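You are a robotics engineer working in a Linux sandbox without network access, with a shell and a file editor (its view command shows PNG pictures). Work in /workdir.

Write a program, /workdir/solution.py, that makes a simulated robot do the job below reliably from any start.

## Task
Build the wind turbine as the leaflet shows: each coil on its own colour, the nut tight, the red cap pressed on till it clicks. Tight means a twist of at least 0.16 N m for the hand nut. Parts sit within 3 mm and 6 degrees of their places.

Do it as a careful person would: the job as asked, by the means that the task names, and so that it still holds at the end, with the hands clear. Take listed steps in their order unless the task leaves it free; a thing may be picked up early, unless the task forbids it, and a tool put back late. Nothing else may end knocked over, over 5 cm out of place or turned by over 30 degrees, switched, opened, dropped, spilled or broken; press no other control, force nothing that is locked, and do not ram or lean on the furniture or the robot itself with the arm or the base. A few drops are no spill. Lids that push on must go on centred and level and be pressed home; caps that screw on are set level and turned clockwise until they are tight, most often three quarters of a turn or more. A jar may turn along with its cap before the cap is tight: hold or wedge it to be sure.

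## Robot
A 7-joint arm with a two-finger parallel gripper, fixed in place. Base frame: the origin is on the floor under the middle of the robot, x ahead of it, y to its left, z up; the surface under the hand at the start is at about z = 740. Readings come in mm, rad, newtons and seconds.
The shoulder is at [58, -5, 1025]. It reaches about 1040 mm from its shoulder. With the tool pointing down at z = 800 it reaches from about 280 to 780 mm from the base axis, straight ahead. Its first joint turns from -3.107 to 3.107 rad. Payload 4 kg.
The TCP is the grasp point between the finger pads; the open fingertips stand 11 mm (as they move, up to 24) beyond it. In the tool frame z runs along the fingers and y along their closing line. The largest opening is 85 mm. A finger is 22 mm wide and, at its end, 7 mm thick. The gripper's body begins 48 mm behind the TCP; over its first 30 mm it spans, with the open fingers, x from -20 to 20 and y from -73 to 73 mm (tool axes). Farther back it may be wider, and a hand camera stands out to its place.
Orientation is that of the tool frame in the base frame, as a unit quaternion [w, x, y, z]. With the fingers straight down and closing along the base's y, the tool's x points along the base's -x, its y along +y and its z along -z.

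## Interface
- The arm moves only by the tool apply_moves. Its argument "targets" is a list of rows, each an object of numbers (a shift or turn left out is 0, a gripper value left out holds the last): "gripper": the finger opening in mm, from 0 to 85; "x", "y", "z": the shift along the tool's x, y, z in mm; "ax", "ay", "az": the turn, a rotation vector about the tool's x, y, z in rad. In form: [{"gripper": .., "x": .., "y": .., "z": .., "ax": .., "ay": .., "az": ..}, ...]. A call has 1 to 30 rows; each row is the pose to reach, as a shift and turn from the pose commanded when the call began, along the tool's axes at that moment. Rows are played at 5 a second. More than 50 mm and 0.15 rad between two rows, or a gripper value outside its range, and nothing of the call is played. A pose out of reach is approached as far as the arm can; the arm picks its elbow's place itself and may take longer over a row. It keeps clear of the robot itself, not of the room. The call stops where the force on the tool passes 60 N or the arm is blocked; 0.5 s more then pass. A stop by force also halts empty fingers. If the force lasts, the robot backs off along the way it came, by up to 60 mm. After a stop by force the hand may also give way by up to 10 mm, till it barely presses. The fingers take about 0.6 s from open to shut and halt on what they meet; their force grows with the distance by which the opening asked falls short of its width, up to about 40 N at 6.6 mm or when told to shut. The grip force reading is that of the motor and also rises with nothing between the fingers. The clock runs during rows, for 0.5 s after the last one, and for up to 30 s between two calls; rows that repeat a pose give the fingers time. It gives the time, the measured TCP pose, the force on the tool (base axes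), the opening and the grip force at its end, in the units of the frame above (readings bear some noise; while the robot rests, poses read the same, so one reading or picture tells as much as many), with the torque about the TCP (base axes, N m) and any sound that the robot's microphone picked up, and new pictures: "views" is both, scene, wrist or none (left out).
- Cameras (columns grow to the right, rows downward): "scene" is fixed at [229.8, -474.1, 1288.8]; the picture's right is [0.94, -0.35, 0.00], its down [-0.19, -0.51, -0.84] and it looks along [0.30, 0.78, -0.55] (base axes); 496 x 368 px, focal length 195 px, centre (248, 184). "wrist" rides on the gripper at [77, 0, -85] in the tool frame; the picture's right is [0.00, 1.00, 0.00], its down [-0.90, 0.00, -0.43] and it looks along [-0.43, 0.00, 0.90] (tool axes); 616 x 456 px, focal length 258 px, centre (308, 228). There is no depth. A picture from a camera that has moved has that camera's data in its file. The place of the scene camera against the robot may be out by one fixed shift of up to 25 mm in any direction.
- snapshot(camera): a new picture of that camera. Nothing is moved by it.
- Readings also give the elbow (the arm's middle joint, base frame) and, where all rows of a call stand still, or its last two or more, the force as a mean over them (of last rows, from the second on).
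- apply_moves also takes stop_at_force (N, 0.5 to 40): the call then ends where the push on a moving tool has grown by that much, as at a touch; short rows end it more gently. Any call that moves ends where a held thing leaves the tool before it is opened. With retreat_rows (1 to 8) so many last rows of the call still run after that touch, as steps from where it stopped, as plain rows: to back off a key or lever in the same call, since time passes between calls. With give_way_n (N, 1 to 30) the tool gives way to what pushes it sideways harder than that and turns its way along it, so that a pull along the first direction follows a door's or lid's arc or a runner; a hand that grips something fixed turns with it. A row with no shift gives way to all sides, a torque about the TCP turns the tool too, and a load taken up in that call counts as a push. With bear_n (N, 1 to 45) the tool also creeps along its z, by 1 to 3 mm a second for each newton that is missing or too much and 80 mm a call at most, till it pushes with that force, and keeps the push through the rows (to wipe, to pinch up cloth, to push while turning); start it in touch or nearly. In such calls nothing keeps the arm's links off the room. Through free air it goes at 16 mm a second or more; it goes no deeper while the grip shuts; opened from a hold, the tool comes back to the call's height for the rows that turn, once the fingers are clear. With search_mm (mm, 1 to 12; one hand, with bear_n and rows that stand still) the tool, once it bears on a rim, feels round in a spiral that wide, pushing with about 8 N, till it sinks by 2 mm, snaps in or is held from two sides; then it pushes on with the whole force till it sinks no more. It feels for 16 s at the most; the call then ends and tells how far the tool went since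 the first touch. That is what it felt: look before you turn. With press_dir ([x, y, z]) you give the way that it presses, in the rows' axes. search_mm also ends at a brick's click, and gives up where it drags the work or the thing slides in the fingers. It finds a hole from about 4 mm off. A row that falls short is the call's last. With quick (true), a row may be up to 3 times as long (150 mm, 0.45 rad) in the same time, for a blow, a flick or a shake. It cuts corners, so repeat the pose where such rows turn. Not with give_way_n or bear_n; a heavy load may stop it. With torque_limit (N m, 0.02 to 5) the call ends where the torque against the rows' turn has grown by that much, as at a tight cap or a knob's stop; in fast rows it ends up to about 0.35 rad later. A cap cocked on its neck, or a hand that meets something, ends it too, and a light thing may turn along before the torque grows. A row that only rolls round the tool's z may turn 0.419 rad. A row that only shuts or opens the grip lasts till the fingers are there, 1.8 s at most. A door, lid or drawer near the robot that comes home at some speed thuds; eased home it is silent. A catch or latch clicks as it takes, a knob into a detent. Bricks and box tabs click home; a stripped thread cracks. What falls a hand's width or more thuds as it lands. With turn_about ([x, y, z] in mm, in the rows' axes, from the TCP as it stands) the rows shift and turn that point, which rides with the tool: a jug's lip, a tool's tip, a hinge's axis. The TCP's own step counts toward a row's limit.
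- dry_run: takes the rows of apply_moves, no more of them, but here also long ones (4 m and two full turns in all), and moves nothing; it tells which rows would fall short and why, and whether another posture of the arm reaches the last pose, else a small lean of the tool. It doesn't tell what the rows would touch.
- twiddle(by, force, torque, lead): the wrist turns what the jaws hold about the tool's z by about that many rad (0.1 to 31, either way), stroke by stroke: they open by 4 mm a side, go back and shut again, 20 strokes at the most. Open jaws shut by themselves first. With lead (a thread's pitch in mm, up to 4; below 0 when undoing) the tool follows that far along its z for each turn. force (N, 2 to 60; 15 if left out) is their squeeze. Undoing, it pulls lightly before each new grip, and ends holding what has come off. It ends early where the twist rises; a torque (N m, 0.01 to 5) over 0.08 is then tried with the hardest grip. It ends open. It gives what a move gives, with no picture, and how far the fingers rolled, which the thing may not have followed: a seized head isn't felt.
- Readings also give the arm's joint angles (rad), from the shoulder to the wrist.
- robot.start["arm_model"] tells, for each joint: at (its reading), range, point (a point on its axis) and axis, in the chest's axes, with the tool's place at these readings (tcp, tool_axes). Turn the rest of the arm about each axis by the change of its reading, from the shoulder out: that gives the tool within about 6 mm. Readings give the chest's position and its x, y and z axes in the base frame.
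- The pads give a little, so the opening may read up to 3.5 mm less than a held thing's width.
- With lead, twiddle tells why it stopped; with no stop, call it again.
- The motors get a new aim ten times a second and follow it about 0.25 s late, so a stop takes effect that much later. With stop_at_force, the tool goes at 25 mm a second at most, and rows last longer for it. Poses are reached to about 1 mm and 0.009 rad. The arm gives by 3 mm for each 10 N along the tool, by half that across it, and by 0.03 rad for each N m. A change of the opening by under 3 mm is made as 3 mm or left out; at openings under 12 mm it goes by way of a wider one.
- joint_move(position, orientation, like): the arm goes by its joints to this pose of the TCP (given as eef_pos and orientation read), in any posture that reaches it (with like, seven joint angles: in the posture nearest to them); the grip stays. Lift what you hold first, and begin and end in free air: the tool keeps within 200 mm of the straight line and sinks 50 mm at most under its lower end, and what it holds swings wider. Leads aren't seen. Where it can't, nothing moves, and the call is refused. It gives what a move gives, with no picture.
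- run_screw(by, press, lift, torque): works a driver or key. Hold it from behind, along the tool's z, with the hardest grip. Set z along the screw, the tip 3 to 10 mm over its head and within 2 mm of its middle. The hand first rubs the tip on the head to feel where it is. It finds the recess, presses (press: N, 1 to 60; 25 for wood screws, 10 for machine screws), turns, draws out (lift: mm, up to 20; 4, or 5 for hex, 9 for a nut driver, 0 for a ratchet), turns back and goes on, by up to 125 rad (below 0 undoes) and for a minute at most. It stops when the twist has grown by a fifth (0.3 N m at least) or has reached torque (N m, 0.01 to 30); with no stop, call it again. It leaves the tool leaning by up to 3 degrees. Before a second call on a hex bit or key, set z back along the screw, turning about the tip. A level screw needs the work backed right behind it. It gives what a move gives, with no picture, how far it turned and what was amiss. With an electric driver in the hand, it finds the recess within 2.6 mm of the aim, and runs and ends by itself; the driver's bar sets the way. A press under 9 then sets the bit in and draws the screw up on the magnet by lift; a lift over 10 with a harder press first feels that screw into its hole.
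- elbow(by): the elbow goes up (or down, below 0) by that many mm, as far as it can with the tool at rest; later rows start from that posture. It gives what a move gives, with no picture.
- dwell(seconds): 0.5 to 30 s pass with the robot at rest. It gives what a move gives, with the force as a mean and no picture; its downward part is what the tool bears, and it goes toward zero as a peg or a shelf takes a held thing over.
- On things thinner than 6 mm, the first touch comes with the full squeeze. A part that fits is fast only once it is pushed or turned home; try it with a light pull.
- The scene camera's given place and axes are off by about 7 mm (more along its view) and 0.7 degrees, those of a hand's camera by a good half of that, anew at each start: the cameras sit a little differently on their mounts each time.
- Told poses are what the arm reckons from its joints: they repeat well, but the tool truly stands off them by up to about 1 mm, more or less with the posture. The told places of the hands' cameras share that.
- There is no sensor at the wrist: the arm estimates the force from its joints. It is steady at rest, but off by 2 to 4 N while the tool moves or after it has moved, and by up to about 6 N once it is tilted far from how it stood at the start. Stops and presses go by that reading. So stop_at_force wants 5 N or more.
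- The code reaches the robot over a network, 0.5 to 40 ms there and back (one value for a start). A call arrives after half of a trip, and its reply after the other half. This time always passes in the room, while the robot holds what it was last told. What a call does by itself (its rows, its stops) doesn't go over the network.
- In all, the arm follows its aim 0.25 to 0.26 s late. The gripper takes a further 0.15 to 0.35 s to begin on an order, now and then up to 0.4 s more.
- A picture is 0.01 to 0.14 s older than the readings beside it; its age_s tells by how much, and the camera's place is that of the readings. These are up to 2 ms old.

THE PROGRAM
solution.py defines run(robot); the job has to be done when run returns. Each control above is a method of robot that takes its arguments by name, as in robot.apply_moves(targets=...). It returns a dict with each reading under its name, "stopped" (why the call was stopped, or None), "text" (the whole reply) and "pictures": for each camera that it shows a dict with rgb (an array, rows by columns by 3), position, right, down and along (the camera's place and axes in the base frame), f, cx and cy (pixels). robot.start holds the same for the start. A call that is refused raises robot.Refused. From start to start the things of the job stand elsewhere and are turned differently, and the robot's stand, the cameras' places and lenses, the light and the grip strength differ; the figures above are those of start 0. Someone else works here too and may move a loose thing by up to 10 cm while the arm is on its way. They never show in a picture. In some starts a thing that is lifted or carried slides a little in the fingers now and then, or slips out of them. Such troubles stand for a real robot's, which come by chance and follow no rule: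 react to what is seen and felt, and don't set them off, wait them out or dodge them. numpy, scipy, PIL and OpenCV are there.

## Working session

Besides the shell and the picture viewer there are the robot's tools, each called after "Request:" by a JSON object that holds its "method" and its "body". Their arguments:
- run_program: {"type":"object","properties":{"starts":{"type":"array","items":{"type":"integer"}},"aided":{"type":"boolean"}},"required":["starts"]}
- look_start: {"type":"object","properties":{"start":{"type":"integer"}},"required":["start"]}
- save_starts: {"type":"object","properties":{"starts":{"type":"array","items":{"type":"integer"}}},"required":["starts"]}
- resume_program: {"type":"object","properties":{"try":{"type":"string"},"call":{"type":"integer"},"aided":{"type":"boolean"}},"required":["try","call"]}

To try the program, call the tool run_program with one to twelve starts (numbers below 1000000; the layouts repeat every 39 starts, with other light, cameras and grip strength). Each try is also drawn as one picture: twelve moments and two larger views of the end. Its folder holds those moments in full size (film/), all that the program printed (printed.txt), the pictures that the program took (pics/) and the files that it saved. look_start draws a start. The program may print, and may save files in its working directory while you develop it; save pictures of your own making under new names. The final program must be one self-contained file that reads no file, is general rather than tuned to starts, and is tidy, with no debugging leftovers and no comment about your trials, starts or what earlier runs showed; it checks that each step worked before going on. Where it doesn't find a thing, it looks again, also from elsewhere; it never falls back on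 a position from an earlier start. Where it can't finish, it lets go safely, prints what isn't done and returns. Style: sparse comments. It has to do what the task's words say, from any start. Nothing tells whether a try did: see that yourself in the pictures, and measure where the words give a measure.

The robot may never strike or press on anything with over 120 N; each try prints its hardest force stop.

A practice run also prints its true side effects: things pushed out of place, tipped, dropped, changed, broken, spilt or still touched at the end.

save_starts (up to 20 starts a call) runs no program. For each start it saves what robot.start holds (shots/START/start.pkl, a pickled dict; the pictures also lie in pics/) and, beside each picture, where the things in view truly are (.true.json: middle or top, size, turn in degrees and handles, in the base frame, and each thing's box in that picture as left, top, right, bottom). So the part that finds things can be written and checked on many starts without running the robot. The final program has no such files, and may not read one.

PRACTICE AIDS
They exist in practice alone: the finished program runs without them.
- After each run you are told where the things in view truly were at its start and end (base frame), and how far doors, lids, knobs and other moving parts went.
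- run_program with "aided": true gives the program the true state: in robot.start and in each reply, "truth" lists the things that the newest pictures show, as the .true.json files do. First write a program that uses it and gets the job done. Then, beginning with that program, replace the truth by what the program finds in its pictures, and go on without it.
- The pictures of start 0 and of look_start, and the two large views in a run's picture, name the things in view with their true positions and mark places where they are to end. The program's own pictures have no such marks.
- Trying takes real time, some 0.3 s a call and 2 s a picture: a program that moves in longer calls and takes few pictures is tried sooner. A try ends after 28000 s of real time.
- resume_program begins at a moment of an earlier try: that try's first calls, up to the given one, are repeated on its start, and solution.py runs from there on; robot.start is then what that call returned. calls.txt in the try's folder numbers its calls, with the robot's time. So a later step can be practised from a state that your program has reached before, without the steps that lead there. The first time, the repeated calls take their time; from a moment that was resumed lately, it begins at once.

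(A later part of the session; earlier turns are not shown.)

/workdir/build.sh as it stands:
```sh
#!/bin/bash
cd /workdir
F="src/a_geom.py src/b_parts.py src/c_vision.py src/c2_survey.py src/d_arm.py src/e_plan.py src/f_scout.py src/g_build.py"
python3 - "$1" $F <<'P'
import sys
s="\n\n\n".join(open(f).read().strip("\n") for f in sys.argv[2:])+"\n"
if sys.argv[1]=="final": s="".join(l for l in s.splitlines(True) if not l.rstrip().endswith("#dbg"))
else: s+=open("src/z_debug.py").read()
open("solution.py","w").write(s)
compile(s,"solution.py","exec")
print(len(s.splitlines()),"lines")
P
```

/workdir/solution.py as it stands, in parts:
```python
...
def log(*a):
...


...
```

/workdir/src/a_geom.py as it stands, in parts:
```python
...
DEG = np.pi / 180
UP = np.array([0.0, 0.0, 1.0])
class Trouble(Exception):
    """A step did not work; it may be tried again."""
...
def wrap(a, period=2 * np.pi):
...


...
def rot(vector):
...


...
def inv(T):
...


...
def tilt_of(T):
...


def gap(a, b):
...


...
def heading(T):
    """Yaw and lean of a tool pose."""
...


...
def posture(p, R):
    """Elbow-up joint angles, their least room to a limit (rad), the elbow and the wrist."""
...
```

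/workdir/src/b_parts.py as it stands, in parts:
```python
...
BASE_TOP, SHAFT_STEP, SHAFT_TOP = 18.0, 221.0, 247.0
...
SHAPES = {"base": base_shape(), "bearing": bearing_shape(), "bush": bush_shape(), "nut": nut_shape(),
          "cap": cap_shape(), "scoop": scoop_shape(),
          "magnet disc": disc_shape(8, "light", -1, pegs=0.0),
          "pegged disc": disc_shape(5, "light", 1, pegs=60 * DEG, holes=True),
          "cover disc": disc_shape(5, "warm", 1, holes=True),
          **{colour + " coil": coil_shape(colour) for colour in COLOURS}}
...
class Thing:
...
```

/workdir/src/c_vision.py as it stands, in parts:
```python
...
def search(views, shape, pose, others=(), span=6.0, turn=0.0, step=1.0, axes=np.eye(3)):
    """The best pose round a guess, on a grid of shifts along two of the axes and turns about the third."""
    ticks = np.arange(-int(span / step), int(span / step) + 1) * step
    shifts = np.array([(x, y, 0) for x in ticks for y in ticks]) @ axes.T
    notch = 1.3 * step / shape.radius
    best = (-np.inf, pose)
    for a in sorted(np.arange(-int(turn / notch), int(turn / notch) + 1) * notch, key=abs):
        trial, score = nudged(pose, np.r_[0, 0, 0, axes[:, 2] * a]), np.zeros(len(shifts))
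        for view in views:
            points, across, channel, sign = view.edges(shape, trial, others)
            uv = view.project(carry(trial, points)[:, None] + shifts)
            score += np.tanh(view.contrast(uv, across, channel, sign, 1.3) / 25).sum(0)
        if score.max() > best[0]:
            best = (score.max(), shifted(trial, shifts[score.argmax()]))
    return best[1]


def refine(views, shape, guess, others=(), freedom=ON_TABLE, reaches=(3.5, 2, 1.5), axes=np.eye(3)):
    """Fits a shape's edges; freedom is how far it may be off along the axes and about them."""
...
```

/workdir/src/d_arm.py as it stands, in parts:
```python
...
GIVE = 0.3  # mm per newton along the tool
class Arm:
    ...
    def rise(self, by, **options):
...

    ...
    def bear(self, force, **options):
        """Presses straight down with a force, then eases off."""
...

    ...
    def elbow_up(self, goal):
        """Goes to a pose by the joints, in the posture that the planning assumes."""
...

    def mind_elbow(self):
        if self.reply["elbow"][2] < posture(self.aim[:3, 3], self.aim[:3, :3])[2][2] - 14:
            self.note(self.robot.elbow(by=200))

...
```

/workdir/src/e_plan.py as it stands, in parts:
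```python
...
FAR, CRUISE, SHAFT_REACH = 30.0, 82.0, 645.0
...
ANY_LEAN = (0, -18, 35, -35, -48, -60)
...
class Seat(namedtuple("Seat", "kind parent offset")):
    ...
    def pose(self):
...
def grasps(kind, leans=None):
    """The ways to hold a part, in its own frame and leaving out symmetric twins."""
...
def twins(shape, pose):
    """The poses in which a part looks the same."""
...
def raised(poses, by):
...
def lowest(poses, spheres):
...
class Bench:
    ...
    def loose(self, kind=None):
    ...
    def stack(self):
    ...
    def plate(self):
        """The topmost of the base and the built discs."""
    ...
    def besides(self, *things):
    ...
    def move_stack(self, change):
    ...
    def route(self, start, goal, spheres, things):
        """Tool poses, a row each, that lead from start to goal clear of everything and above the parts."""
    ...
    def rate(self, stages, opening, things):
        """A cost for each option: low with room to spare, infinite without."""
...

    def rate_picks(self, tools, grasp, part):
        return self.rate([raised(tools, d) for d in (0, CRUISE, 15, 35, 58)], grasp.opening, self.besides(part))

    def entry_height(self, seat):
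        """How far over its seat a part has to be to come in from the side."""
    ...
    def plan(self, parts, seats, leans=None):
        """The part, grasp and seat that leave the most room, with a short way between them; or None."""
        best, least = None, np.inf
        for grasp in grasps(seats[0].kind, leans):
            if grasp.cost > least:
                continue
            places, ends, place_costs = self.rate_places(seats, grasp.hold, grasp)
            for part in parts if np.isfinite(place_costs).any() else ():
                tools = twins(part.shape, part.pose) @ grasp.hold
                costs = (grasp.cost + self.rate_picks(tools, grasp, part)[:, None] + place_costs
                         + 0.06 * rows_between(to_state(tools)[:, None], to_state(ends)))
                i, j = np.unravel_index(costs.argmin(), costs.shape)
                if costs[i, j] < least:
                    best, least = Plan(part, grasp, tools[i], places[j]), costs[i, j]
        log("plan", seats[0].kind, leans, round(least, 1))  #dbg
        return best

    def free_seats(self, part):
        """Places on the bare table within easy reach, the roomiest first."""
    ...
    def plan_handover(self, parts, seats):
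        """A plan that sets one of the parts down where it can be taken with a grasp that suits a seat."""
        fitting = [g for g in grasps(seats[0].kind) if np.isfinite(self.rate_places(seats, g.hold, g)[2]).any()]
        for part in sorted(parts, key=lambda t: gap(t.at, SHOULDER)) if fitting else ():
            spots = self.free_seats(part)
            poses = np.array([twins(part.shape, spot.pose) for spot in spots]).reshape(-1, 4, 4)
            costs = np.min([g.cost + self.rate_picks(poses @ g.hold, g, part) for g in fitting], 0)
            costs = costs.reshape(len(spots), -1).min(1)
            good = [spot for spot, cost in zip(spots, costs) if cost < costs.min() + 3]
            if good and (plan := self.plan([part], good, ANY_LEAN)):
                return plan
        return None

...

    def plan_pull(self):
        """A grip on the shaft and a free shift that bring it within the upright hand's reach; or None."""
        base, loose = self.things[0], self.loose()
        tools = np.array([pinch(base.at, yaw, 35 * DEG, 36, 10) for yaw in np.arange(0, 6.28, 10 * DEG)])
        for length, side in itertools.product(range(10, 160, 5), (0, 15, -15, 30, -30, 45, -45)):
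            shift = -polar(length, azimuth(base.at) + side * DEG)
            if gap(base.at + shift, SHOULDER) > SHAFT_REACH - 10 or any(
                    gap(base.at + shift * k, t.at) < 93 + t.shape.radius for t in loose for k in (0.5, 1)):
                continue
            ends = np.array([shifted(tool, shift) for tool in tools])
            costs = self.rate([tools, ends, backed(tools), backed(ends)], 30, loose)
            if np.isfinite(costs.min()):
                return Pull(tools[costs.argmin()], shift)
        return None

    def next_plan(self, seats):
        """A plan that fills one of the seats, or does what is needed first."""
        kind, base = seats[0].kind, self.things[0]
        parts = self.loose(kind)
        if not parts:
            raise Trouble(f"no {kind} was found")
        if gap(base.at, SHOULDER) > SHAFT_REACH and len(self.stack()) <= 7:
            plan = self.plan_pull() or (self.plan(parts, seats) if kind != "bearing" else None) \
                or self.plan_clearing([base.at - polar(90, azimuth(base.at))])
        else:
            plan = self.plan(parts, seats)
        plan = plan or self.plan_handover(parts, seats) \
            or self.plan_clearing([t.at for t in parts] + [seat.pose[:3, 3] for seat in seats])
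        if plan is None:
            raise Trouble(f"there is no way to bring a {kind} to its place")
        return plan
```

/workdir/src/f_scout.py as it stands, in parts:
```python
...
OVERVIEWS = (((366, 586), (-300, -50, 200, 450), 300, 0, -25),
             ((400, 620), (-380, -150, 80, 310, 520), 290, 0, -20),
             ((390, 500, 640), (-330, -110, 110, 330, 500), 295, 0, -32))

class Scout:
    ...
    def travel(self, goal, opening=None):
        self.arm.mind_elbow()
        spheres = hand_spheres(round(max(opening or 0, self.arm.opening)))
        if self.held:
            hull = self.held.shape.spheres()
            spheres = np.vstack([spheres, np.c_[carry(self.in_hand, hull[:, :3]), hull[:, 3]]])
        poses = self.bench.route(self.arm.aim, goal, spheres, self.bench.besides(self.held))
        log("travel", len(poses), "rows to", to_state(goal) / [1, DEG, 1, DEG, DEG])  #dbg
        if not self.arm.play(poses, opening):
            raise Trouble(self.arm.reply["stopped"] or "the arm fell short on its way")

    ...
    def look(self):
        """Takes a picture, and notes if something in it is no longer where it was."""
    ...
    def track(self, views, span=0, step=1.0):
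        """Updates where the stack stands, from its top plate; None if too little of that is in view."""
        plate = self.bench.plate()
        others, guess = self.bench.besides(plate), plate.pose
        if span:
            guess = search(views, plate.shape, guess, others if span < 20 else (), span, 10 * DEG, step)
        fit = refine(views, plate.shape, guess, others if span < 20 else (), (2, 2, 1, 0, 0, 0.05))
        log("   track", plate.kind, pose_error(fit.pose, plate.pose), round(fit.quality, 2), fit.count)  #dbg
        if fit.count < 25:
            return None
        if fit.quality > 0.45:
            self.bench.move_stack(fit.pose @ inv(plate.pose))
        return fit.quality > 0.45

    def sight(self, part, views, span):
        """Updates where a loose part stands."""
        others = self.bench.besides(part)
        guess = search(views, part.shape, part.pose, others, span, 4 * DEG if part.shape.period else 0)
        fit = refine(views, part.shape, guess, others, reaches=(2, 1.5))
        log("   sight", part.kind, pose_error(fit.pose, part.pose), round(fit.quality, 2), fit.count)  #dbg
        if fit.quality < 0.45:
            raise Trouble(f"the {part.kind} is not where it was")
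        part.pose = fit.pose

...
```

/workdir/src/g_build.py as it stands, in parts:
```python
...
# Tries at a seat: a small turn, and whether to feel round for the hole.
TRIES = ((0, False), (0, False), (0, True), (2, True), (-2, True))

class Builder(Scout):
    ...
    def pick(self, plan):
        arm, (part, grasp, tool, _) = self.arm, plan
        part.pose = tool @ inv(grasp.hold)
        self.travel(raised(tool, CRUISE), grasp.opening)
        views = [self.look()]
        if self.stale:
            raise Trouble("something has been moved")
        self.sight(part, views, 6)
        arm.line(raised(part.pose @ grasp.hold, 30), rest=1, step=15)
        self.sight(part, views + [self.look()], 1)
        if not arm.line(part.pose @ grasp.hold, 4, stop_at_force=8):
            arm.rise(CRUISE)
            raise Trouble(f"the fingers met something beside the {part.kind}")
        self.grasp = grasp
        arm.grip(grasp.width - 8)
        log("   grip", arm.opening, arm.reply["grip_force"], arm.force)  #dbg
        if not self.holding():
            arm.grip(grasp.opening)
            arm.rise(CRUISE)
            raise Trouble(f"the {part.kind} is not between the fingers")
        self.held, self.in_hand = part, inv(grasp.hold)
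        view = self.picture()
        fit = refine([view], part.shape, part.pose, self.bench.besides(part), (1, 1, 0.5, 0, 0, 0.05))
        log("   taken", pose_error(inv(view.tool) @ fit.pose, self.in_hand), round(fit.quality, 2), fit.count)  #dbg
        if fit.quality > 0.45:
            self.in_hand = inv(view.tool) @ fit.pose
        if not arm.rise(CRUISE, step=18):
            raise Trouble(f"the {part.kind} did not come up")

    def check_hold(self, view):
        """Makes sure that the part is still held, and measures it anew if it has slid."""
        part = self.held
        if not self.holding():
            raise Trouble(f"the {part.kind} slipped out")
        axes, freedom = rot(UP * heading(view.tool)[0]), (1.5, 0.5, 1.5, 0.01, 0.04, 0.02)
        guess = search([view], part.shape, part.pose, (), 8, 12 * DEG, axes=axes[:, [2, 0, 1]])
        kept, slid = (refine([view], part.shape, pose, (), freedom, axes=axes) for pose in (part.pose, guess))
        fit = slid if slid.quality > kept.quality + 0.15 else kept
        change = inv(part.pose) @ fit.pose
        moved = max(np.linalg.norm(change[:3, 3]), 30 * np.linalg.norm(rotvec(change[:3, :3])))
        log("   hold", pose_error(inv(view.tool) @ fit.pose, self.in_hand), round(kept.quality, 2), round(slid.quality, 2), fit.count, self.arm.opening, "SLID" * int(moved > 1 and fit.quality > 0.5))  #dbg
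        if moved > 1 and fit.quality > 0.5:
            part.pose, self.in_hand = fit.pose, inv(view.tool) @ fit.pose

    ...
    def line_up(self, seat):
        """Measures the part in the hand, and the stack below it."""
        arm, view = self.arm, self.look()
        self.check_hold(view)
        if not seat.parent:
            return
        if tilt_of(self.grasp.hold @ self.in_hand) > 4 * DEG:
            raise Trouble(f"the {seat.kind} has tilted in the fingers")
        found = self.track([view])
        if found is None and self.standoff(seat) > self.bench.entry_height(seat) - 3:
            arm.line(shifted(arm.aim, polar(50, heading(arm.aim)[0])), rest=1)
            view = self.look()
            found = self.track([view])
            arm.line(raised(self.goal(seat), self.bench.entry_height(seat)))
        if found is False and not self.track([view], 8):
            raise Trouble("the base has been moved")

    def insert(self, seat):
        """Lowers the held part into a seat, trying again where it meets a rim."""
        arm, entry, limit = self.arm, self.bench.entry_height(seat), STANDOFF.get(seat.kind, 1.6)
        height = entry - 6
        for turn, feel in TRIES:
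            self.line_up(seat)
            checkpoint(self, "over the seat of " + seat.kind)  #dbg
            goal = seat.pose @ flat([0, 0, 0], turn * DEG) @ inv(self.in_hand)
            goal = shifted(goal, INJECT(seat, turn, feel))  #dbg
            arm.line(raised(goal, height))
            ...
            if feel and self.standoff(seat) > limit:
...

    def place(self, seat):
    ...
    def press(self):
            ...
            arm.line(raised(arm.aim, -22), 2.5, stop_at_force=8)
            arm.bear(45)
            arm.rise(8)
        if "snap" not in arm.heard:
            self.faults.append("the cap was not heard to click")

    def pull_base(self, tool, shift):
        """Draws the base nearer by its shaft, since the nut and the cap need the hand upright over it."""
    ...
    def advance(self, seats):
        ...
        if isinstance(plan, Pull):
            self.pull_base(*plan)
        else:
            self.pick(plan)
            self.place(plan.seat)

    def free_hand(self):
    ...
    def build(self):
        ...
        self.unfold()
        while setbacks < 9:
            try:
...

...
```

```bash
cd /workdir; cp -r src src_v2; python3 - <<'E'
def sub(p,a,b,n=1):
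    s=open(p).read(); assert s.count(a)>=1,(p,a); assert n==0 or s.count(a)==n,(p,a,s.count(a)); open(p,'w').write(s.replace(a,b))
sub('src/d_arm.py','''    def mind_elbow(self):
        if self.reply["elbow"][2] <''','''    def mind_elbow(self, in_free_air):
        if in_free_air and abs(wrap(self.reply["joint angles"][2])) > 0.5:
            self.elbow_up(self.aim)
        elif self.reply["elbow"][2] <''')
sub('src/f_scout.py','''        self.arm.mind_elbow()
''','')
sub('src/f_scout.py','''        poses = self.bench.route(''','''        self.arm.mind_elbow(lowest(self.arm.aim[None], spheres)[0] > self.bench.table + SHAFT_TOP + 20)
        poses = self.bench.route(''')
sub('src/f_scout.py','''((400, 620), (-380, -150, 80, 310, 520), 290, 0, -20),
             ((390, 500, 640), (-330, -110, 110, 330, 500), 295, 0, -32))''','''((400, 620), (-380, -150, 80, 310, 520), 300, 0, -20),
             ((430, 540, 660), (-330, -110, 110, 330, 500), 300, 0, -22))''')
sub('src/f_scout.py','''        """Updates where the stack stands, from its top plate; None if too little of that is in view."""''','''        """Updates where the stack stands, from its top plate; false if the views show that it is not there."""''')
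sub('src/f_scout.py','''        if fit.count < 25:
            return None
        if fit.quality > 0.45:
            self.bench.move_stack(fit.pose @ inv(plate.pose))
        return fit.quality > 0.45
''','''        if fit.quality > 0.45 and fit.count >= 25:
            self.bench.move_stack(fit.pose @ inv(plate.pose))
        return fit.quality > 0.45 or fit.count < 12 and not span

    def watch_stack(self):
        """Looks at the stack from where the hand is, since the arm's small errors change with its posture."""
        view = self.look()
        if not (self.track([view]) or self.track([view], 8)):
            raise Trouble("the base has been moved")
        return view
''')
sub('src/f_scout.py','''        """Updates where a loose part stands."""
''','''        """Updates where a loose part stands."""
        if self.stale:
            raise Trouble("something has been moved")
''')
sub('src/g_build.py','''        if self.stale:
            raise Trouble("something has been moved")
        self.sight(part, views, 6)''','''        self.sight(part, views, 6)''')
sub('src/g_build.py','TRIES = ((0, False), (0, False), (0, True), (2, True), (-2, True))','TRIES = ((0, False), (0, True), (0, True), (2, True), (-2, True))')
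s=open('src/g_build.py').read()
a=s.index('        axes, freedom = rot(UP'); b=s.index('        fit = slid if')
s=s[:a]+'''        # One view of a small part cannot tell a tilt or a shift from a slide, and it is the slide that its weight favours.
        axes, small = rot(UP * heading(view.tool)[0]), part.shape.radius < 20
        freedom = (0, 0.3, 1.5, 0, 0, 0) if small else (1.5, 0.5, 1.5, 0.01, 0.04, 0.02)
        guess = search([view], part.shape, part.pose, (), (12, 0 if small else 4), 0 if small else 12 * DEG,
                       axes=axes[:, [2, 0, 1]])
        kept, slid = (refine([view], part.shape, pose, (), freedom, axes=axes) for pose in (part.pose, guess))
'''+s[b:]
a=s.index('        arm, view = self.arm, self.look()\n        self.check_hold(view)'); b=s.index('    def insert(')
s=s[:a]+'''        self.check_hold(self.watch_stack() if seat.parent else self.look())
        if seat.parent and tilt_of(self.grasp.hold @ self.in_hand) > 6 * DEG:
            raise Trouble(f"the {seat.kind} has tilted in the fingers")

'''+s[b:]
s=s.replace('''            arm.bear(45)
            arm.rise(8)
''','''            arm.bear(45)
            if "snap" not in arm.heard:
                arm.rise(-54 * GIVE, step=2)
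                arm.rise(54 * GIVE)
            arm.rise(8)
''')
s=s.replace('''            self.pull_base(*plan)
        else:
            self.pick(plan)
            self.place(plan.seat)
''','''            return self.pull_base(*plan)
        if plan.seat.parent and plan.part.kind.endswith("disc"):
            # The disc will hide the stack.
            self.travel(raised(plan.seat.pose @ plan.grasp.hold, self.bench.entry_height(plan.seat)), 85)
            self.watch_stack()
        self.pick(plan)
        self.place(plan.seat)
''').replace('while setbacks < 9','while setbacks < 14')
open('src/g_build.py','w').write(s)
sub('src/c_vision.py','''    ticks = np.arange(-int(span / step), int(span / step) + 1) * step
    shifts = np.array([(x, y, 0) for x in ticks for y in ticks]) @ axes.T
''','''    ticks = [np.arange(-int(s / step), int(s / step) + 1) * step for s in np.broadcast_to(span, 2)]
    shifts = np.array(list(itertools.product(*ticks, [0]))) @ axes.T
''')
sub('src/e_plan.py','''    def rate_picks(self, tools, grasp, part):
        return self.rate([raised(tools, d) for d in (0, CRUISE, 15, 35, 58)], grasp.opening, self.besides(part))
''','''    def rate_picks(self, tools, grasp, things):
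        return self.rate([raised(tools, d) for d in (0, CRUISE, 15, 35, 58)], grasp.opening, things)

    def hemmed_in(self, kind, pose):
        """Whether the finished turbine would keep the hand from a part that stands there."""
        base = self.things[0]
        tower = [base] + [Thing("cover disc", raised(base.pose, z)) for z in range(40, 174, 19)]
        return gap(pose[:3, 3], base.at) < 330 and not any(
            (self.rate_picks(twins(SHAPES[kind], pose) @ g.hold, g, tower) < 16).any() for g in grasps(kind, ANY_LEAN))
''')
sub('src/e_plan.py','self.rate_picks(tools, grasp, part)','self.rate_picks(tools, grasp, self.besides(part))')
sub('src/e_plan.py','self.rate_picks(poses @ g.hold, g, part)','self.rate_picks(poses @ g.hold, g, self.besides(part))')
sub('src/e_plan.py','''    def plan_pull(self):''','''    def plan_ahead(self, seats):
        """A plan that uses or moves a part while the stack is still low enough to get at it; or None."""
        for part in self.loose() if len(self.stack()) > 7 else ():
            if self.hemmed_in(part.kind, part.pose):
                spots = [s for s in self.free_seats(part) if not self.hemmed_in(s.kind, s.pose)]
                plan = self.plan([part], seats) if part.kind == seats[0].kind else None
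                if plan := plan or spots and self.plan([part], spots, ANY_LEAN):
                    return plan
        return None

    def plan_pull(self):''')
sub('src/e_plan.py','''            plan = self.plan(parts, seats)
        plan = plan or''','''            plan = self.plan_ahead(seats) or self.plan(parts, seats)
        plan = plan or''')
E
./build.sh; export OMP_NUM_THREADS=1; F=$(for s in 0 1 2 4 5 6 7 8 9 10 11 12 13 14; do ls -t runs/*_start$s/first.pkl 2>/dev/null | head -1; done); set -- $F; (timeout 560 python3 t2.py ${@:1:7} > /tmp/a.txt &); timeout 560 python3 t2.py ${@:8}; sleep 20; cat /tmp/a.txt
```

```text
1761 lines
017_start8 21 rows 913 cpu 45 route 30 3.3 ['red coil: move bush 588 lean 0', 'pull60@6', 'magnet disc: move magnet disc 806 lean -35'] 
017_start9 21 rows 768 cpu 48 route 31 2.7 ['nut: move nut 891 lean -35', 'cap: move cap 785 lean -18'] 
016_start10 21 rows 747 cpu 47 route 28 3.2 [] 
016_start11 21 rows 762 cpu 40 route 25 2.8 [] 
017_start12 21 rows 815 cpu 46 route 30 3.0 ['cap: move cap 800 lean -18'] 
008_start13 21 rows 776 cpu 42 route 29 2.8 [] 
017_start14 21 rows 790 cpu 40 route 23 2.8 ['magnet disc: move bush 729 lean -18', 'nut: move nut 744 lean -18'] 
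016_start0 21 rows 738 cpu 47 route 29 2.3 ['cap: move cap 720 lean -18'] 
008_start1 21 rows 804 cpu 41 route 24 2.3 ['nut: move nut 724 lean -18'] 
008_start2 21 rows 788 cpu 56 route 34 3.0 ['scoop: move scoop 717 lean -18', 'nut: move nut 851 lean -35', 'cap: move cap 785 lean -18'] 
008_start4 21 rows 765 cpu 42 route 25 2.3 ['scoop: move scoop 749 lean -18', 'scoop: move scoop 876 lean 35'] 
017_start5 21 rows 910 cpu 54 route 36 6.3 ['scoop: move scoop 826 lean 35'] 
017_start6 21 rows 896 cpu 45 route 31 3.2 ['pull30@0', 'scoop: move scoop 732 lean 0', 'nut: move nut 818 lean -35'] 
```

```bash
cd /workdir; cat /sys/fs/cgroup/memory.max 2>/dev/null; free -m; nproc
```

```text
               total        used        free      shared  buff/cache   available
Mem:            3984         344        3501          13         363        3640
Swap:              0           0           0
2
```

Request:
{"method": "run_program", "body": {"starts": [1,2,4,13,15,16,17], "aided": true}}

```text
start 1: the program ran to its end; ended at 991 s after 447 calls; force stops 0; side effects: none; picture: runs/018_start1/film.png
truly, at the start (base frame, mm): turbine base middle [597.0, 200.0, 864.0], turned -90.0 degrees; red coil middle [415.0, 298.0, 748.0], turned -70.0 degrees; yellow coil middle [357.0, 360.0, 748.0], turned 93.0 degrees; blue coil middle [375.0, 133.0, 748.0], turned -74.0 degrees; red coil middle [475.0, 424.0, 748.0], turned 99.0 degrees; yellow coil middle [344.0, -93.0, 748.0], turned -83.0 degrees; blue coil middle [725.0, 186.0, 748.0], turned -5.0 degrees; ball bearing middle [422.0, 356.0, 746.0], turned -174.0 degrees; magnet disc middle [622.0, 417.0, 753.0], turned -79.0 degrees; wind scoop middle [375.0, 12.0, 775.0], turned 106.0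 degrees; wind scoop middle [598.0, -280.0, 775.0], turned -121.0 degrees; wind scoop middle [431.0, -145.0, 775.0], turned -29.0 degrees; wind scoop middle [461.0, 51.0, 775.0], turned -86.0 degrees; wind scoop middle [449.0, 204.0, 775.0], turned 163.0 degrees; wind scoop middle [453.0, -292.0, 775.0], turned -69.0 degrees; pegged disc middle [626.0, -33.0, 751.0], turned 47.0 degrees
truly, at the end (base frame, mm): turbine base middle [597.0, 200.0, 864.0], turned -90.0 degrees; magnet disc middle [591.0, 200.0, 793.0], turned -90.0 degrees; wind scoop middle [554.0, 166.0, 888.0], turned -151.0 degrees; wind scoop middle [580.0, 250.0, 888.0], turned 90.0 degrees; wind scoop middle [543.0, 215.0, 823.0], turned 150.0 degrees; wind scoop middle [628.0, 234.0, 823.0], turned 30.0 degrees; pegged disc middle [591.0, 200.0, 859.0], turned 30.0 degrees; cover disc middle [590.0, 200.0, 924.0], turned 29.0 degrees; ball bearing middle [591.0, 200.0, 942.0], turned -156.0 degrees; hand nut middle [590.0, 200.0, 968.0], turned -43.0 degrees; rain cap middle [590.0, 200.0, 988.0], turned -66.0 degrees
The turbine is built.

start 2: the program ran to its end; ended at 1047 s after 484 calls; force stops 0; side effects: none; picture: runs/018_start2/film.png
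truly, at the start (base frame, mm): turbine base middle [647.0, 0.0, 864.0], turned -90.0 degrees; red coil middle [421.0, 74.0, 748.0], turned 37.0 degrees; yellow coil middle [547.0, 207.0, 748.0], turned -7.0 degrees; blue coil middle [424.0, -3.0, 748.0], turned 91.0 degrees; red coil middle [439.0, 309.0, 748.0], turned -29.0 degrees; yellow coil middle [450.0, -229.0, 748.0], turned -163.0 degrees; blue coil middle [514.0, 281.0, 748.0], turned -30.0 degrees; ball bearing middle [468.0, 209.0, 746.0], turned -113.0 degrees; magnet disc middle [692.0, 236.0, 753.0], turned -79.0 degrees; wind scoop middle [439.0, -105.0, 775.0], turned -168.0 degrees; wind scoop middle [434.0, -367.0, 775.0], turned -175.0 degrees; wind scoop middle [616.0, -456.0, 775.0], turned -54.0 degrees; wind scoop middle [511.0, -149.0, 775.0], turned -86.0 degrees; wind scoop middle [515.0, -268.0, 775.0], turned -96.0 degrees; wind scoop middle [462.0, -442.0, 775.0], turned 60.0 degrees; pegged disc middle [672.0, -251.0, 751.0], turned -50.0 degrees
truly, at the end (base frame, mm): turbine base middle [593.0, 87.0, 864.0], turned -86.0 degrees; ball bearing middle [586.0, 87.0, 942.0], turned -72.0 degrees; magnet disc middle [586.0, 86.0, 793.0], turned -87.0 degrees; wind scoop middle [572.0, 135.0, 888.0], turned 93.0 degrees; wind scoop middle [551.0, 51.0, 888.0], turned -147.0 degrees; wind scoop middle [538.0, 98.0, 823.0], turned 154.0 degrees; pegged disc middle [586.0, 87.0, 859.0], turned 153.0 degrees; cover disc middle [586.0, 87.0, 924.0], turned -87.0 degrees; hand nut middle [586.0, 86.0, 968.0], turned -37.0 degrees; rain cap middle [586.0, 86.0, 988.0], turned -102.0 degrees
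The turbine is built.

start 4: the program ran to its end; ended at 1199 s after 564 calls; force stops 0; side effects: none; picture: runs/018_start4/film.png
truly, at the start (base frame, mm): turbine base middle [697.0, 50.0, 864.0], turned -90.0 degrees; red coil middle [599.0, 252.0, 748.0], turned -1.0 degrees; yellow coil middle [517.0, 82.0, 748.0], turned -154.0 degrees; blue coil middle [572.0, -69.0, 748.0], turned -177.0 degrees; red coil middle [462.0, 351.0, 748.0], turned 9.0 degrees; yellow coil middle [484.0, 201.0, 748.0], turned 10.0 degrees; blue coil middle [538.0, 312.0, 748.0], turned -116.0 degrees; ball bearing middle [553.0, 198.0, 746.0], turned -48.0 degrees; magnet disc middle [742.0, 259.0, 753.0], turned -73.0 degrees; wind scoop middle [471.0, -79.0, 775.0], turned 109.0 degrees; wind scoop middle [843.0, -390.0, 775.0], turned 135.0 degrees; wind scoop middle [465.0, -211.0, 775.0], turned -136.0 degrees; wind scoop middle [560.0, -245.0, 775.0], turned 174.0 degrees; wind scoop middle [472.0, -346.0, 775.0], turned 128.0 degrees; wind scoop middle [681.0, -408.0, 775.0], turned 9.0 degrees; pegged disc middle [732.0, -158.0, 751.0], turned 7.0 degrees
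truly, at the end (base frame, mm): turbine base middle [697.0, 50.0, 864.0], turned -90.0 degrees; ball bearing middle [690.0, 50.0, 942.0], turned -8.0 degrees; magnet disc middle [690.0, 50.0, 793.0], turned 30.0 degrees; wind scoop middle [728.0, 84.0, 823.0], turned 29.0 degrees; wind scoop middle [643.0, 65.0, 823.0], turned 149.0 degrees; wind scoop middle [680.0, 100.0, 888.0], turned 90.0 degrees; pegged disc middle [691.0, 51.0, 859.0], turned 29.0 degrees; cover disc middle [690.0, 50.0, 924.0], turned 29.0 degrees; hand nut middle [690.0, 50.0, 968.0], turned -74.0 degrees; rain cap middle [690.0, 50.0, 988.0], turned -156.0 degrees
The turbine is built.

start 13: the program ran to its end; ended at 947 s after 422 calls; force stops 0; side effects: none; picture: runs/018_start13/film.png
truly, at the start (base frame, mm): turbine base middle [647.0, 150.0, 864.0], turned -90.0 degrees; red coil middle [509.0, 356.0, 748.0], turned 176.0 degrees; yellow coil middle [470.0, 446.0, 748.0], turned -3.0 degrees; blue coil middle [432.0, 221.0, 748.0], turned 1.0 degrees; red coil middle [446.0, 332.0, 748.0], turned 78.0 degrees; yellow coil middle [429.0, 116.0, 748.0], turned -90.0 degrees; blue coil middle [409.0, 405.0, 748.0], turned -77.0 degrees; ball bearing middle [774.0, 533.0, 746.0], turned 140.0 degrees; magnet disc middle [657.0, 362.0, 753.0], turned -69.0 degrees; wind scoop middle [439.0, 16.0, 775.0], turned -91.0 degrees; wind scoop middle [678.0, -284.0, 775.0], turned 16.0 degrees; wind scoop middle [443.0, -199.0, 775.0], turned -131.0 degrees; wind scoop middle [499.0, 18.0, 775.0], turned -80.0 degrees; wind scoop middle [498.0, -93.0, 775.0], turned -109.0 degrees; wind scoop middle [521.0, -198.0, 775.0], turned -84.0 degrees; pegged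 disc middle [660.0, -60.0, 751.0], turned -50.0 degrees
truly, at the end (base frame, mm): turbine base middle [647.0, 150.0, 864.0], turned -90.0 degrees; ball bearing middle [640.0, 151.0, 942.0], turned 180.0 degrees; magnet disc middle [640.0, 150.0, 793.0], turned -90.0 degrees; wind scoop middle [688.0, 135.0, 888.0], turned -30.0 degrees; wind scoop middle [593.0, 165.0, 823.0], turned 150.0 degrees; wind scoop middle [603.0, 116.0, 888.0], turned -149.0 degrees; wind scoop middle [652.0, 102.0, 823.0], turned -90.0 degrees; pegged disc middle [640.0, 151.0, 859.0], turned 150.0 degrees; cover disc middle [640.0, 151.0, 924.0], turned -90.0 degrees; brass collar middle [640.0, 150.0, 954.0], turned -156.0 degrees; hand nut middle [640.0, 150.0, 968.0], turned 0.0 degrees; rain cap middle [640.0, 150.0, 988.0], turned -107.0 degrees
The turbine is built.

start 15: the program ran to its end; ended at 1125 s after 501 calls; force stops 0; side effects: none; picture: runs/018_start15/film.png
truly, at the start (base frame, mm): turbine base middle [597.0, 200.0, 864.0], turned -90.0 degrees; red coil middle [400.0, 513.0, 748.0], turned -9.0 degrees; yellow coil middle [387.0, 284.0, 748.0], turned -86.0 degrees; blue coil middle [436.0, 211.0, 748.0], turned -145.0 degrees; red coil middle [369.0, 365.0, 748.0], turned -85.0 degrees; yellow coil middle [444.0, 149.0, 748.0], turned 176.0 degrees; blue coil middle [435.0, 345.0, 748.0], turned -93.0 degrees; ball bearing middle [443.0, 275.0, 746.0], turned -174.0 degrees; magnet disc middle [605.0, 410.0, 753.0], turned -73.0 degrees; wind scoop middle [376.0, 180.0, 775.0], turned -90.0 degrees; wind scoop middle [366.0, 7.0, 775.0], turned 175.0 degrees; wind scoop middle [428.0, -276.0, 775.0], turned -27.0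 degrees; wind scoop middle [444.0, 75.0, 775.0], turned -95.0 degrees; wind scoop middle [455.0, -22.0, 775.0], turned -93.0 degrees; wind scoop middle [374.0, -189.0, 775.0], turned 168.0 degrees; pegged disc middle [628.0, -47.0, 751.0], turned -43.0 degrees
truly, at the end (base frame, mm): turbine base middle [597.0, 200.0, 864.0], turned -90.0 degrees; magnet disc middle [591.0, 200.0, 793.0], turned -93.0 degrees; wind scoop middle [582.0, 250.0, 888.0], turned 87.0 degrees; wind scoop middle [544.0, 217.0, 823.0], turned 147.0 degrees; wind scoop middle [552.0, 168.0, 888.0], turned -153.0 degrees; pegged disc middle [590.0, 200.0, 859.0], turned 27.0 degrees; cover disc middle [590.0, 200.0, 924.0], turned 26.0 degrees; ball bearing middle [591.0, 200.0, 942.0], turned -50.0 degrees; hand nut middle [590.0, 200.0, 968.0], turned -15.0 degrees; rain cap middle [590.0, 200.0, 988.0], turned -26.0 degrees
The turbine is built.

start 16: the program ran to its end; ended at 1001 s after 460 calls; force stops 0; side effects: none; picture: runs/018_start16/film.png
truly, at the start (base frame, mm): turbine base middle [547.0, 150.0, 864.0], turned -90.0 degrees; red coil middle [428.0, 505.0, 748.0], turned -149.0 degrees; yellow coil middle [370.0, 293.0, 748.0], turned 94.0 degrees; blue coil middle [349.0, 89.0, 748.0], turned -133.0 degrees; red coil middle [415.0, 137.0, 748.0], turned 107.0 degrees; yellow coil middle [288.0, 82.0, 748.0], turned 176.0 degrees; blue coil middle [384.0, 352.0, 748.0], turned -104.0 degrees; ball bearing middle [306.0, 275.0, 746.0], turned -102.0 degrees; magnet disc middle [581.0, 396.0, 753.0], turned -75.0 degrees; wind scoop middle [339.0, 8.0, 775.0], turned 158.0 degrees; wind scoop middle [315.0, -77.0, 775.0], turned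 -89.0 degrees; wind scoop middle [351.0, -160.0, 775.0], turned -89.0 degrees; wind scoop middle [420.0, 10.0, 775.0], turned -96.0 degrees; wind scoop middle [432.0, -133.0, 775.0], turned -81.0 degrees; wind scoop middle [366.0, -301.0, 775.0], turned 178.0 degrees; pegged disc middle [600.0, -102.0, 751.0], turned -48.0 degrees
truly, at the end (base frame, mm): turbine base middle [547.0, 150.0, 864.0], turned -90.0 degrees; magnet disc middle [540.0, 150.0, 793.0], turned -94.0 degrees; wind scoop middle [501.0, 118.0, 888.0], turned -154.0 degrees; wind scoop middle [494.0, 168.0, 823.0], turned 147.0 degrees; wind scoop middle [548.0, 101.0, 823.0], turned -94.0 degrees; pegged disc middle [540.0, 150.0, 859.0], turned 26.0 degrees; cover disc middle [541.0, 150.0, 924.0], turned 146.0 degrees
The turbine is built.

start 17: the program ran to its end; ended at 992 s after 447 calls; force stops 0; side effects: none; picture: runs/018_start17/film.png
truly, at the start (base frame, mm): turbine base middle [647.0, 0.0, 864.0], turned -90.0 degrees; red coil middle [403.0, 341.0, 748.0], turned -18.0 degrees; yellow coil middle [495.0, 40.0, 748.0], turned -62.0 degrees; blue coil middle [513.0, 207.0, 748.0], turned -2.0 degrees; red coil middle [513.0, 104.0, 748.0], turned -27.0 degrees; yellow coil middle [411.0, -53.0, 748.0], turned -109.0 degrees; blue coil middle [440.0, 231.0, 748.0], turned -98.0 degrees; ball bearing middle [517.0, -64.0, 746.0], turned 172.0 degrees; magnet disc middle [663.0, 236.0, 753.0], turned -80.0 degrees; wind scoop middle [477.0, -137.0, 775.0], turned -97.0 degrees; wind scoop middle [412.0, -219.0, 775.0], turned -105.0 degrees; wind scoop middle [462.0, -433.0, 775.0], turned 14.0 degrees; wind scoop middle [433.0, -314.0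, 775.0], turned 31.0 degrees; wind scoop middle [508.0, -245.0, 775.0], turned -96.0 degrees; wind scoop middle [533.0, -348.0, 775.0], turned -83.0 degrees; pegged disc middle [707.0, -233.0, 751.0], turned -36.0 degrees
truly, at the end (base frame, mm): turbine base middle [647.0, 0.0, 864.0], turned -90.0 degrees; magnet disc middle [640.0, 0.0, 793.0], turned -91.0 degrees; wind scoop middle [629.0, 50.0, 888.0], turned 89.0 degrees; wind scoop middle [677.0, 34.0, 823.0], turned 29.0 degrees; wind scoop middle [592.0, 16.0, 823.0], turned 149.0 degrees; wind scoop middle [602.0, -33.0, 888.0], turned -151.0 degrees; pegged disc middle [639.0, 0.0, 859.0], turned 149.0 degrees; cover disc middle [640.0, 1.0, 924.0], turned -91.0 degrees; rain cap middle [640.0, 0.0, 988.0], turned -72.0 degrees
The turbine is built.
```

```bash
cd /workdir; cp solution.py sol_v3_dev.py; cat > ev.sh <<'E'
#!/bin/bash
for r in "$@"; do echo "== $r"; grep -E "TROUBLE|SHORT|DOUBT|SLID|HEARD|PULL|rss|SURVEY| bear |down " $r/log.txt | grep -vE "down -?[01]\.|rose to the torque" | sed -E 's/stopped in row/row/; s/the force on the tool changed.*/force/; s/; the commanded.*//; s/ [0-9]+s ([0-9]+r)\]/]/; s/\{.search_mm.: 3.5\}/S/' | cut -c1-100; done
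E
chmod +x ev.sh; ./ev.sh runs/018*
```

```text
== runs/018_start1
[36] SURVEY missing {}
[75] DOUBT blue coil [724.51 186.36 739.6 ] 55 0.0
[75] TROUBLE something has been moved
[95] SURVEY missing {}
[395] SHORT row 6: force
[395]    down 25.9 [-1.4 -0.4  0.3] [0.08, -0.4, 25.9, -0.0, -0.01, 0.19]
[400] SHORT row 12: force
[400]    down 8.95 [-1.  -3.9  0.2] [-0.35, -0.7, 8.95, -0.11, 0.08, -0.01]
[408] SHORT row 13: the torque grew by the amount asked
[415] SHORT row 14: the torque grew by the amount asked
[432] SHORT row 7: force
[432]    down 9.15 [-2.2 -1.  -1.4] [-0.03, 0.34, 9.15, -0.05, 0.02, 0.02]
[437] SHORT row 6: force
[438] SHORT row 6: it sank and bears again, or is held from two sides
[438]    bear 8 S [ 588.82  199.79 1004.36] [ 3.5 -0.2 -1.2] 1.0]] | row 6: it sank and bears again,
[440]    down 2.23 [3.6 0.1 2.3] [-1.59, -0.59, 1.88, 0.75, -1.6, 0.04]
[442] HEARD snap
[442]    bear 18 {} [ 589.16  199.71 1000.87] [ 1.8 -0.6 15.9] .0001, 1.0]] | heard: snap
[447] rss MB 297 cpu 122
== runs/018_start13
[35] SURVEY missing {}
[72] DOUBT blue coil [408.28 404.79 739.82] 55 0.0
[72] TROUBLE something has been moved
[91] SURVEY missing {}
[378] SHORT row 5: force
[378]    down 26.71 [-0.9 -0.5  0.9] [0.38, 0.15, 26.71, 0.04, -0.06, -0.12]
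[383] SHORT row 13: force
[383]    down 8.62 [ 1.7 -1.2  0.2] [-0.41, -1.53, 8.62, -0.13, -0.07, 0.04]
[399] SHORT row 6: the torque grew by the amount asked
[415]    down 2.52 [0.4 1.6 5.1] [-0.07, 0.15, 2.53, 0.1, -0.05, 0.14]
[417] HEARD snap
[417]    bear 18 {} [ 639.07  151.08 1003.56] [-3.   0.7 17.8] .0001, 1.0]] | heard: snap
[422] rss MB 298 cpu 128
== runs/018_start15
[36] SURVEY missing {}
[40] DOUBT yellow coil [386.93 284.42 739.54] 55 2.5643798828125
[40] TROUBLE something has been moved
[59] SURVEY missing {'nut': 1}
[133] HEARD thud
[133] SHORT row 10: the held thing left the tool
[133] TROUBLE row 10: the held thing left the tool
[162] SURVEY missing {'nut': 1}
[259]    hold [1.27, -0.3, 1.25, -0.23, 0.03, -0.72] 0.74 0.77 54 6.1 SLID
[261]    down 3.27 [-1.3  0.   7.1] [1.0, 0.71, 3.08, -0.44, -0.05, 0.07]
[267]    bear 8 S [626.26 251.61 850.  ] [ 0.8 -1.7  5.8] .0001, 1.0]]
[270]    hold [-0.76, 0.38, 0.59, -0.31, -1.15, -0.33] 0.69 0.64 60 6.1 SLID
[284]    hold [0.99, -0.36, 1.09, -0.23, -0.32, -0.92] 0.81 0.78 54 6.1 SLID
[292]    bear 8 S [529.93 210.4  848.53] [-3.7 -1.7  8.3] .0001, 1.0]]
[298] TROUBLE the scoop is not in its place
[316] SURVEY missing {'scoop': 1}
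[451] SHORT row 11: force
[451]    down 8.73 [-4.3 -3.   3.4] [-0.57, -1.2, 8.73, 0.11, 0.05, -0.07]
[455] SHORT row 4: the torque grew by the amount asked
[470] SHORT row 7: the torque grew by the amount asked
[484]    hold [-0.01, 0.04, -2.6, 0.0, 0.0, 0.0] 0.89 0.89 34 21.8 SLID
[486] SHORT row 6: force
[486]    down 9.83 [-1.  -2.   0.4] [-0.06, 0.12, 9.84, -0.26, 0.08, -0.09]
[491] SHORT row 6: force
[492]    bear 8 S [ 590.47  201.16 1001.66] [-2.3 -2.8  8.9] 1.0]]
[494]    down 2.48 [-3.2 -2.9 10.4] [-0.25, 0.02, 2.5, 0.45, -0.36, 0.07]
[496] HEARD snap
[496]    bear 18 {} [ 590.03  201.09 1000.57] [-4.  -1.7 17.2] .0001, 1.0]] | heard: snap
[501] rss MB 336 cpu 169
== runs/018_start16
[34] SURVEY missing {'nut': 1}
[165] SHORT row 23: force
[165]    down 6.2 [-0.3 -1.1 -4.1] [0.32, 0.34, 6.19, 0.05, 0.06, -0.05]
[166]    hold [3.63, -0.02, 4.72, 0.12, 0.31, 0.38] 0.1 0.89 188 26.0 SLID
[214]    hold [0.75, -0.14, 1.14, -0.11, -0.4, -0.23] 0.91 0.86 57 6.0 SLID
[216]    down 2.1 [-0.5  0.3  4.2] [-0.4, 0.36, 2.08, -0.2, -0.28, 0.16]
[222]    bear 8 S [479.71 162.16 849.38] [-7.5 -2.4  9.8] .0001, 1.0]]
[225]    hold [-1.79, 0.01, -0.11, -0.07, -1.84, 0.55] 0.91 0.91 60 6.0 SLID
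[228] TROUBLE the scoop is not in its place
[247] SURVEY missing {'nut': 1, 'scoop': 1}
[368] TROUBLE no nut was found
[397] SURVEY missing {}
[410] SHORT row 12: force
[410]    down 9.7 [1.2 1.2 0.7] [-0.47, 0.39, 9.7, -0.18, -0.27, 0.02]
[416] SHORT row 9: the torque grew by the amount asked
[429] SHORT row 11: the torque grew by the amount asked
[445]    down 2.68 [-0.4  0.1  5.3] [-0.39, -0.39, 2.68, 0.12, -0.06, -0.05]
[447]    bear 18 {} [ 540.05  150.99 1005.31] [-2.8  0.4 17.7] .0001, 1.0]]
[452] SHORT row 7: force
[453] HEARD snap
[453]    bear 45 {} [ 540.05  151.39 1021.61] [-7.7  1.2 45. ] 002, 1.0]] | heard: snap
[460] rss MB 321 cpu 140
== runs/018_start17
[36] SURVEY missing {}
[74] DOUBT blue coil [512.24 207.55 740.06] 55 0.0
[74] TROUBLE something has been moved
[93] SURVEY missing {}
[392] SHORT row 13: force
[392]    down 8.51 [ 1.7 -0.1  1.7] [1.0, 0.02, 8.51, -0.01, -0.14, 0.02]
[396] SHORT row 7: the torque grew by the amount asked
[399] SHORT row 12: the torque grew by the amount asked
[406] SHORT row 11: the torque grew by the amount asked
[411] SHORT row 5: the torque grew by the amount asked
[416] SHORT row 13: the torque grew by the amount asked
[433]    down 2.71 [0.1 0.7 6.1] [0.69, -0.22, 2.71, 0.04, -0.12, 0.18]
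[435]    bear 18 {} [ 640.27    2.24 1005.34] [-3.1  0.9 17.4] 1.0]]
[440] SHORT row 7: force
[441] HEARD snap
[441]    bear 45 {} [ 639.87    2.14 1022.14] [-7.   0.1 41.9] 1.0]] | heard: snap
[447] rss MB 297 cpu 132
== runs/018_start2
[34] TROUBLE the pictures of the base do not agree
[67] SURVEY missing {}
[198]    hold [3.21, 0.03, 3.33, 0.01, -0.03, 0.17] 0.09 0.82 182 25.9 SLID
[370]    down 2.65 [1.6 0.6 4.9] [0.14, -0.4, 2.59, -0.39, -0.24, -0.26]
[371]    hold [1.52, -0.0, 2.14, 0.0, -0.0, -0.0] 0.18 0.7 56 28.8 SLID
[421] SHORT row 13: force
[421]    down 8.69 [-2.3 -1.   0.1] [-0.45, -1.52, 8.69, -0.04, 0.27, 0.04]
[437] SHORT row 6: the torque grew by the amount asked
[470]    down 2.23 [0.3 0.3 4.9] [-0.97, 0.51, 2.23, 0.27, -0.15, 0.08]
[472]    bear 18 {} [ 586.46   87.1  1005.09] [-2.2  0.7 17.3] .0001, 1.0]]
[477] SHORT row 4: force
[478] HEARD snap
[478]    bear 45 {} [ 586.46   87.   1022.19] [-10.1  -1.4  43.4] .0002, 1.0]] | heard: snap
[484] rss MB 456 cpu 131
== runs/018_start4
[35] SURVEY missing {}
[92] SHORT row 5: the held thing left the tool
[92] TROUBLE the blue coil did not come up
[111] SURVEY missing {'nut': 1}
[324] TROUBLE the scoop is not between the fingers
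[353] SURVEY missing {}
[361] TROUBLE the scoop is not between the fingers
[379] SURVEY missing {}
[387] TROUBLE the scoop is not between the fingers
[407] SURVEY missing {}
[435]    hold [0.0, 0.1, 5.18, -0.01, -0.15, -0.05] 0.73 0.95 59 5.9 SLID
[505] SHORT row 13: force
[505]    down 8.79 [ 1.2 -0.6  0.9] [-0.61, 0.55, 8.79, 0.07, -0.18, -0.24]
[507] SHORT row 6: the torque grew by the amount asked
[510] SHORT row 7: the torque grew by the amount asked
[513] SHORT row 4: the torque grew by the amount asked
[518] SHORT row 6: the torque grew by the amount asked
[529] SHORT row 6: the torque grew by the amount asked
[534] SHORT row 9: the torque grew by the amount asked
[552]    bear 18 {} [ 689.02   49.96 1003.77] [-0.4 -2.4 18.2] .0001, 1.0]]
[557] SHORT row 5: force
[558] HEARD snap
[558]    bear 45 {} [ 689.22   49.96 1021.67] [-5.3 -1.2 40.2] .0001, 1.0]] | heard: snap
[564] rss MB 340 cpu 177
```

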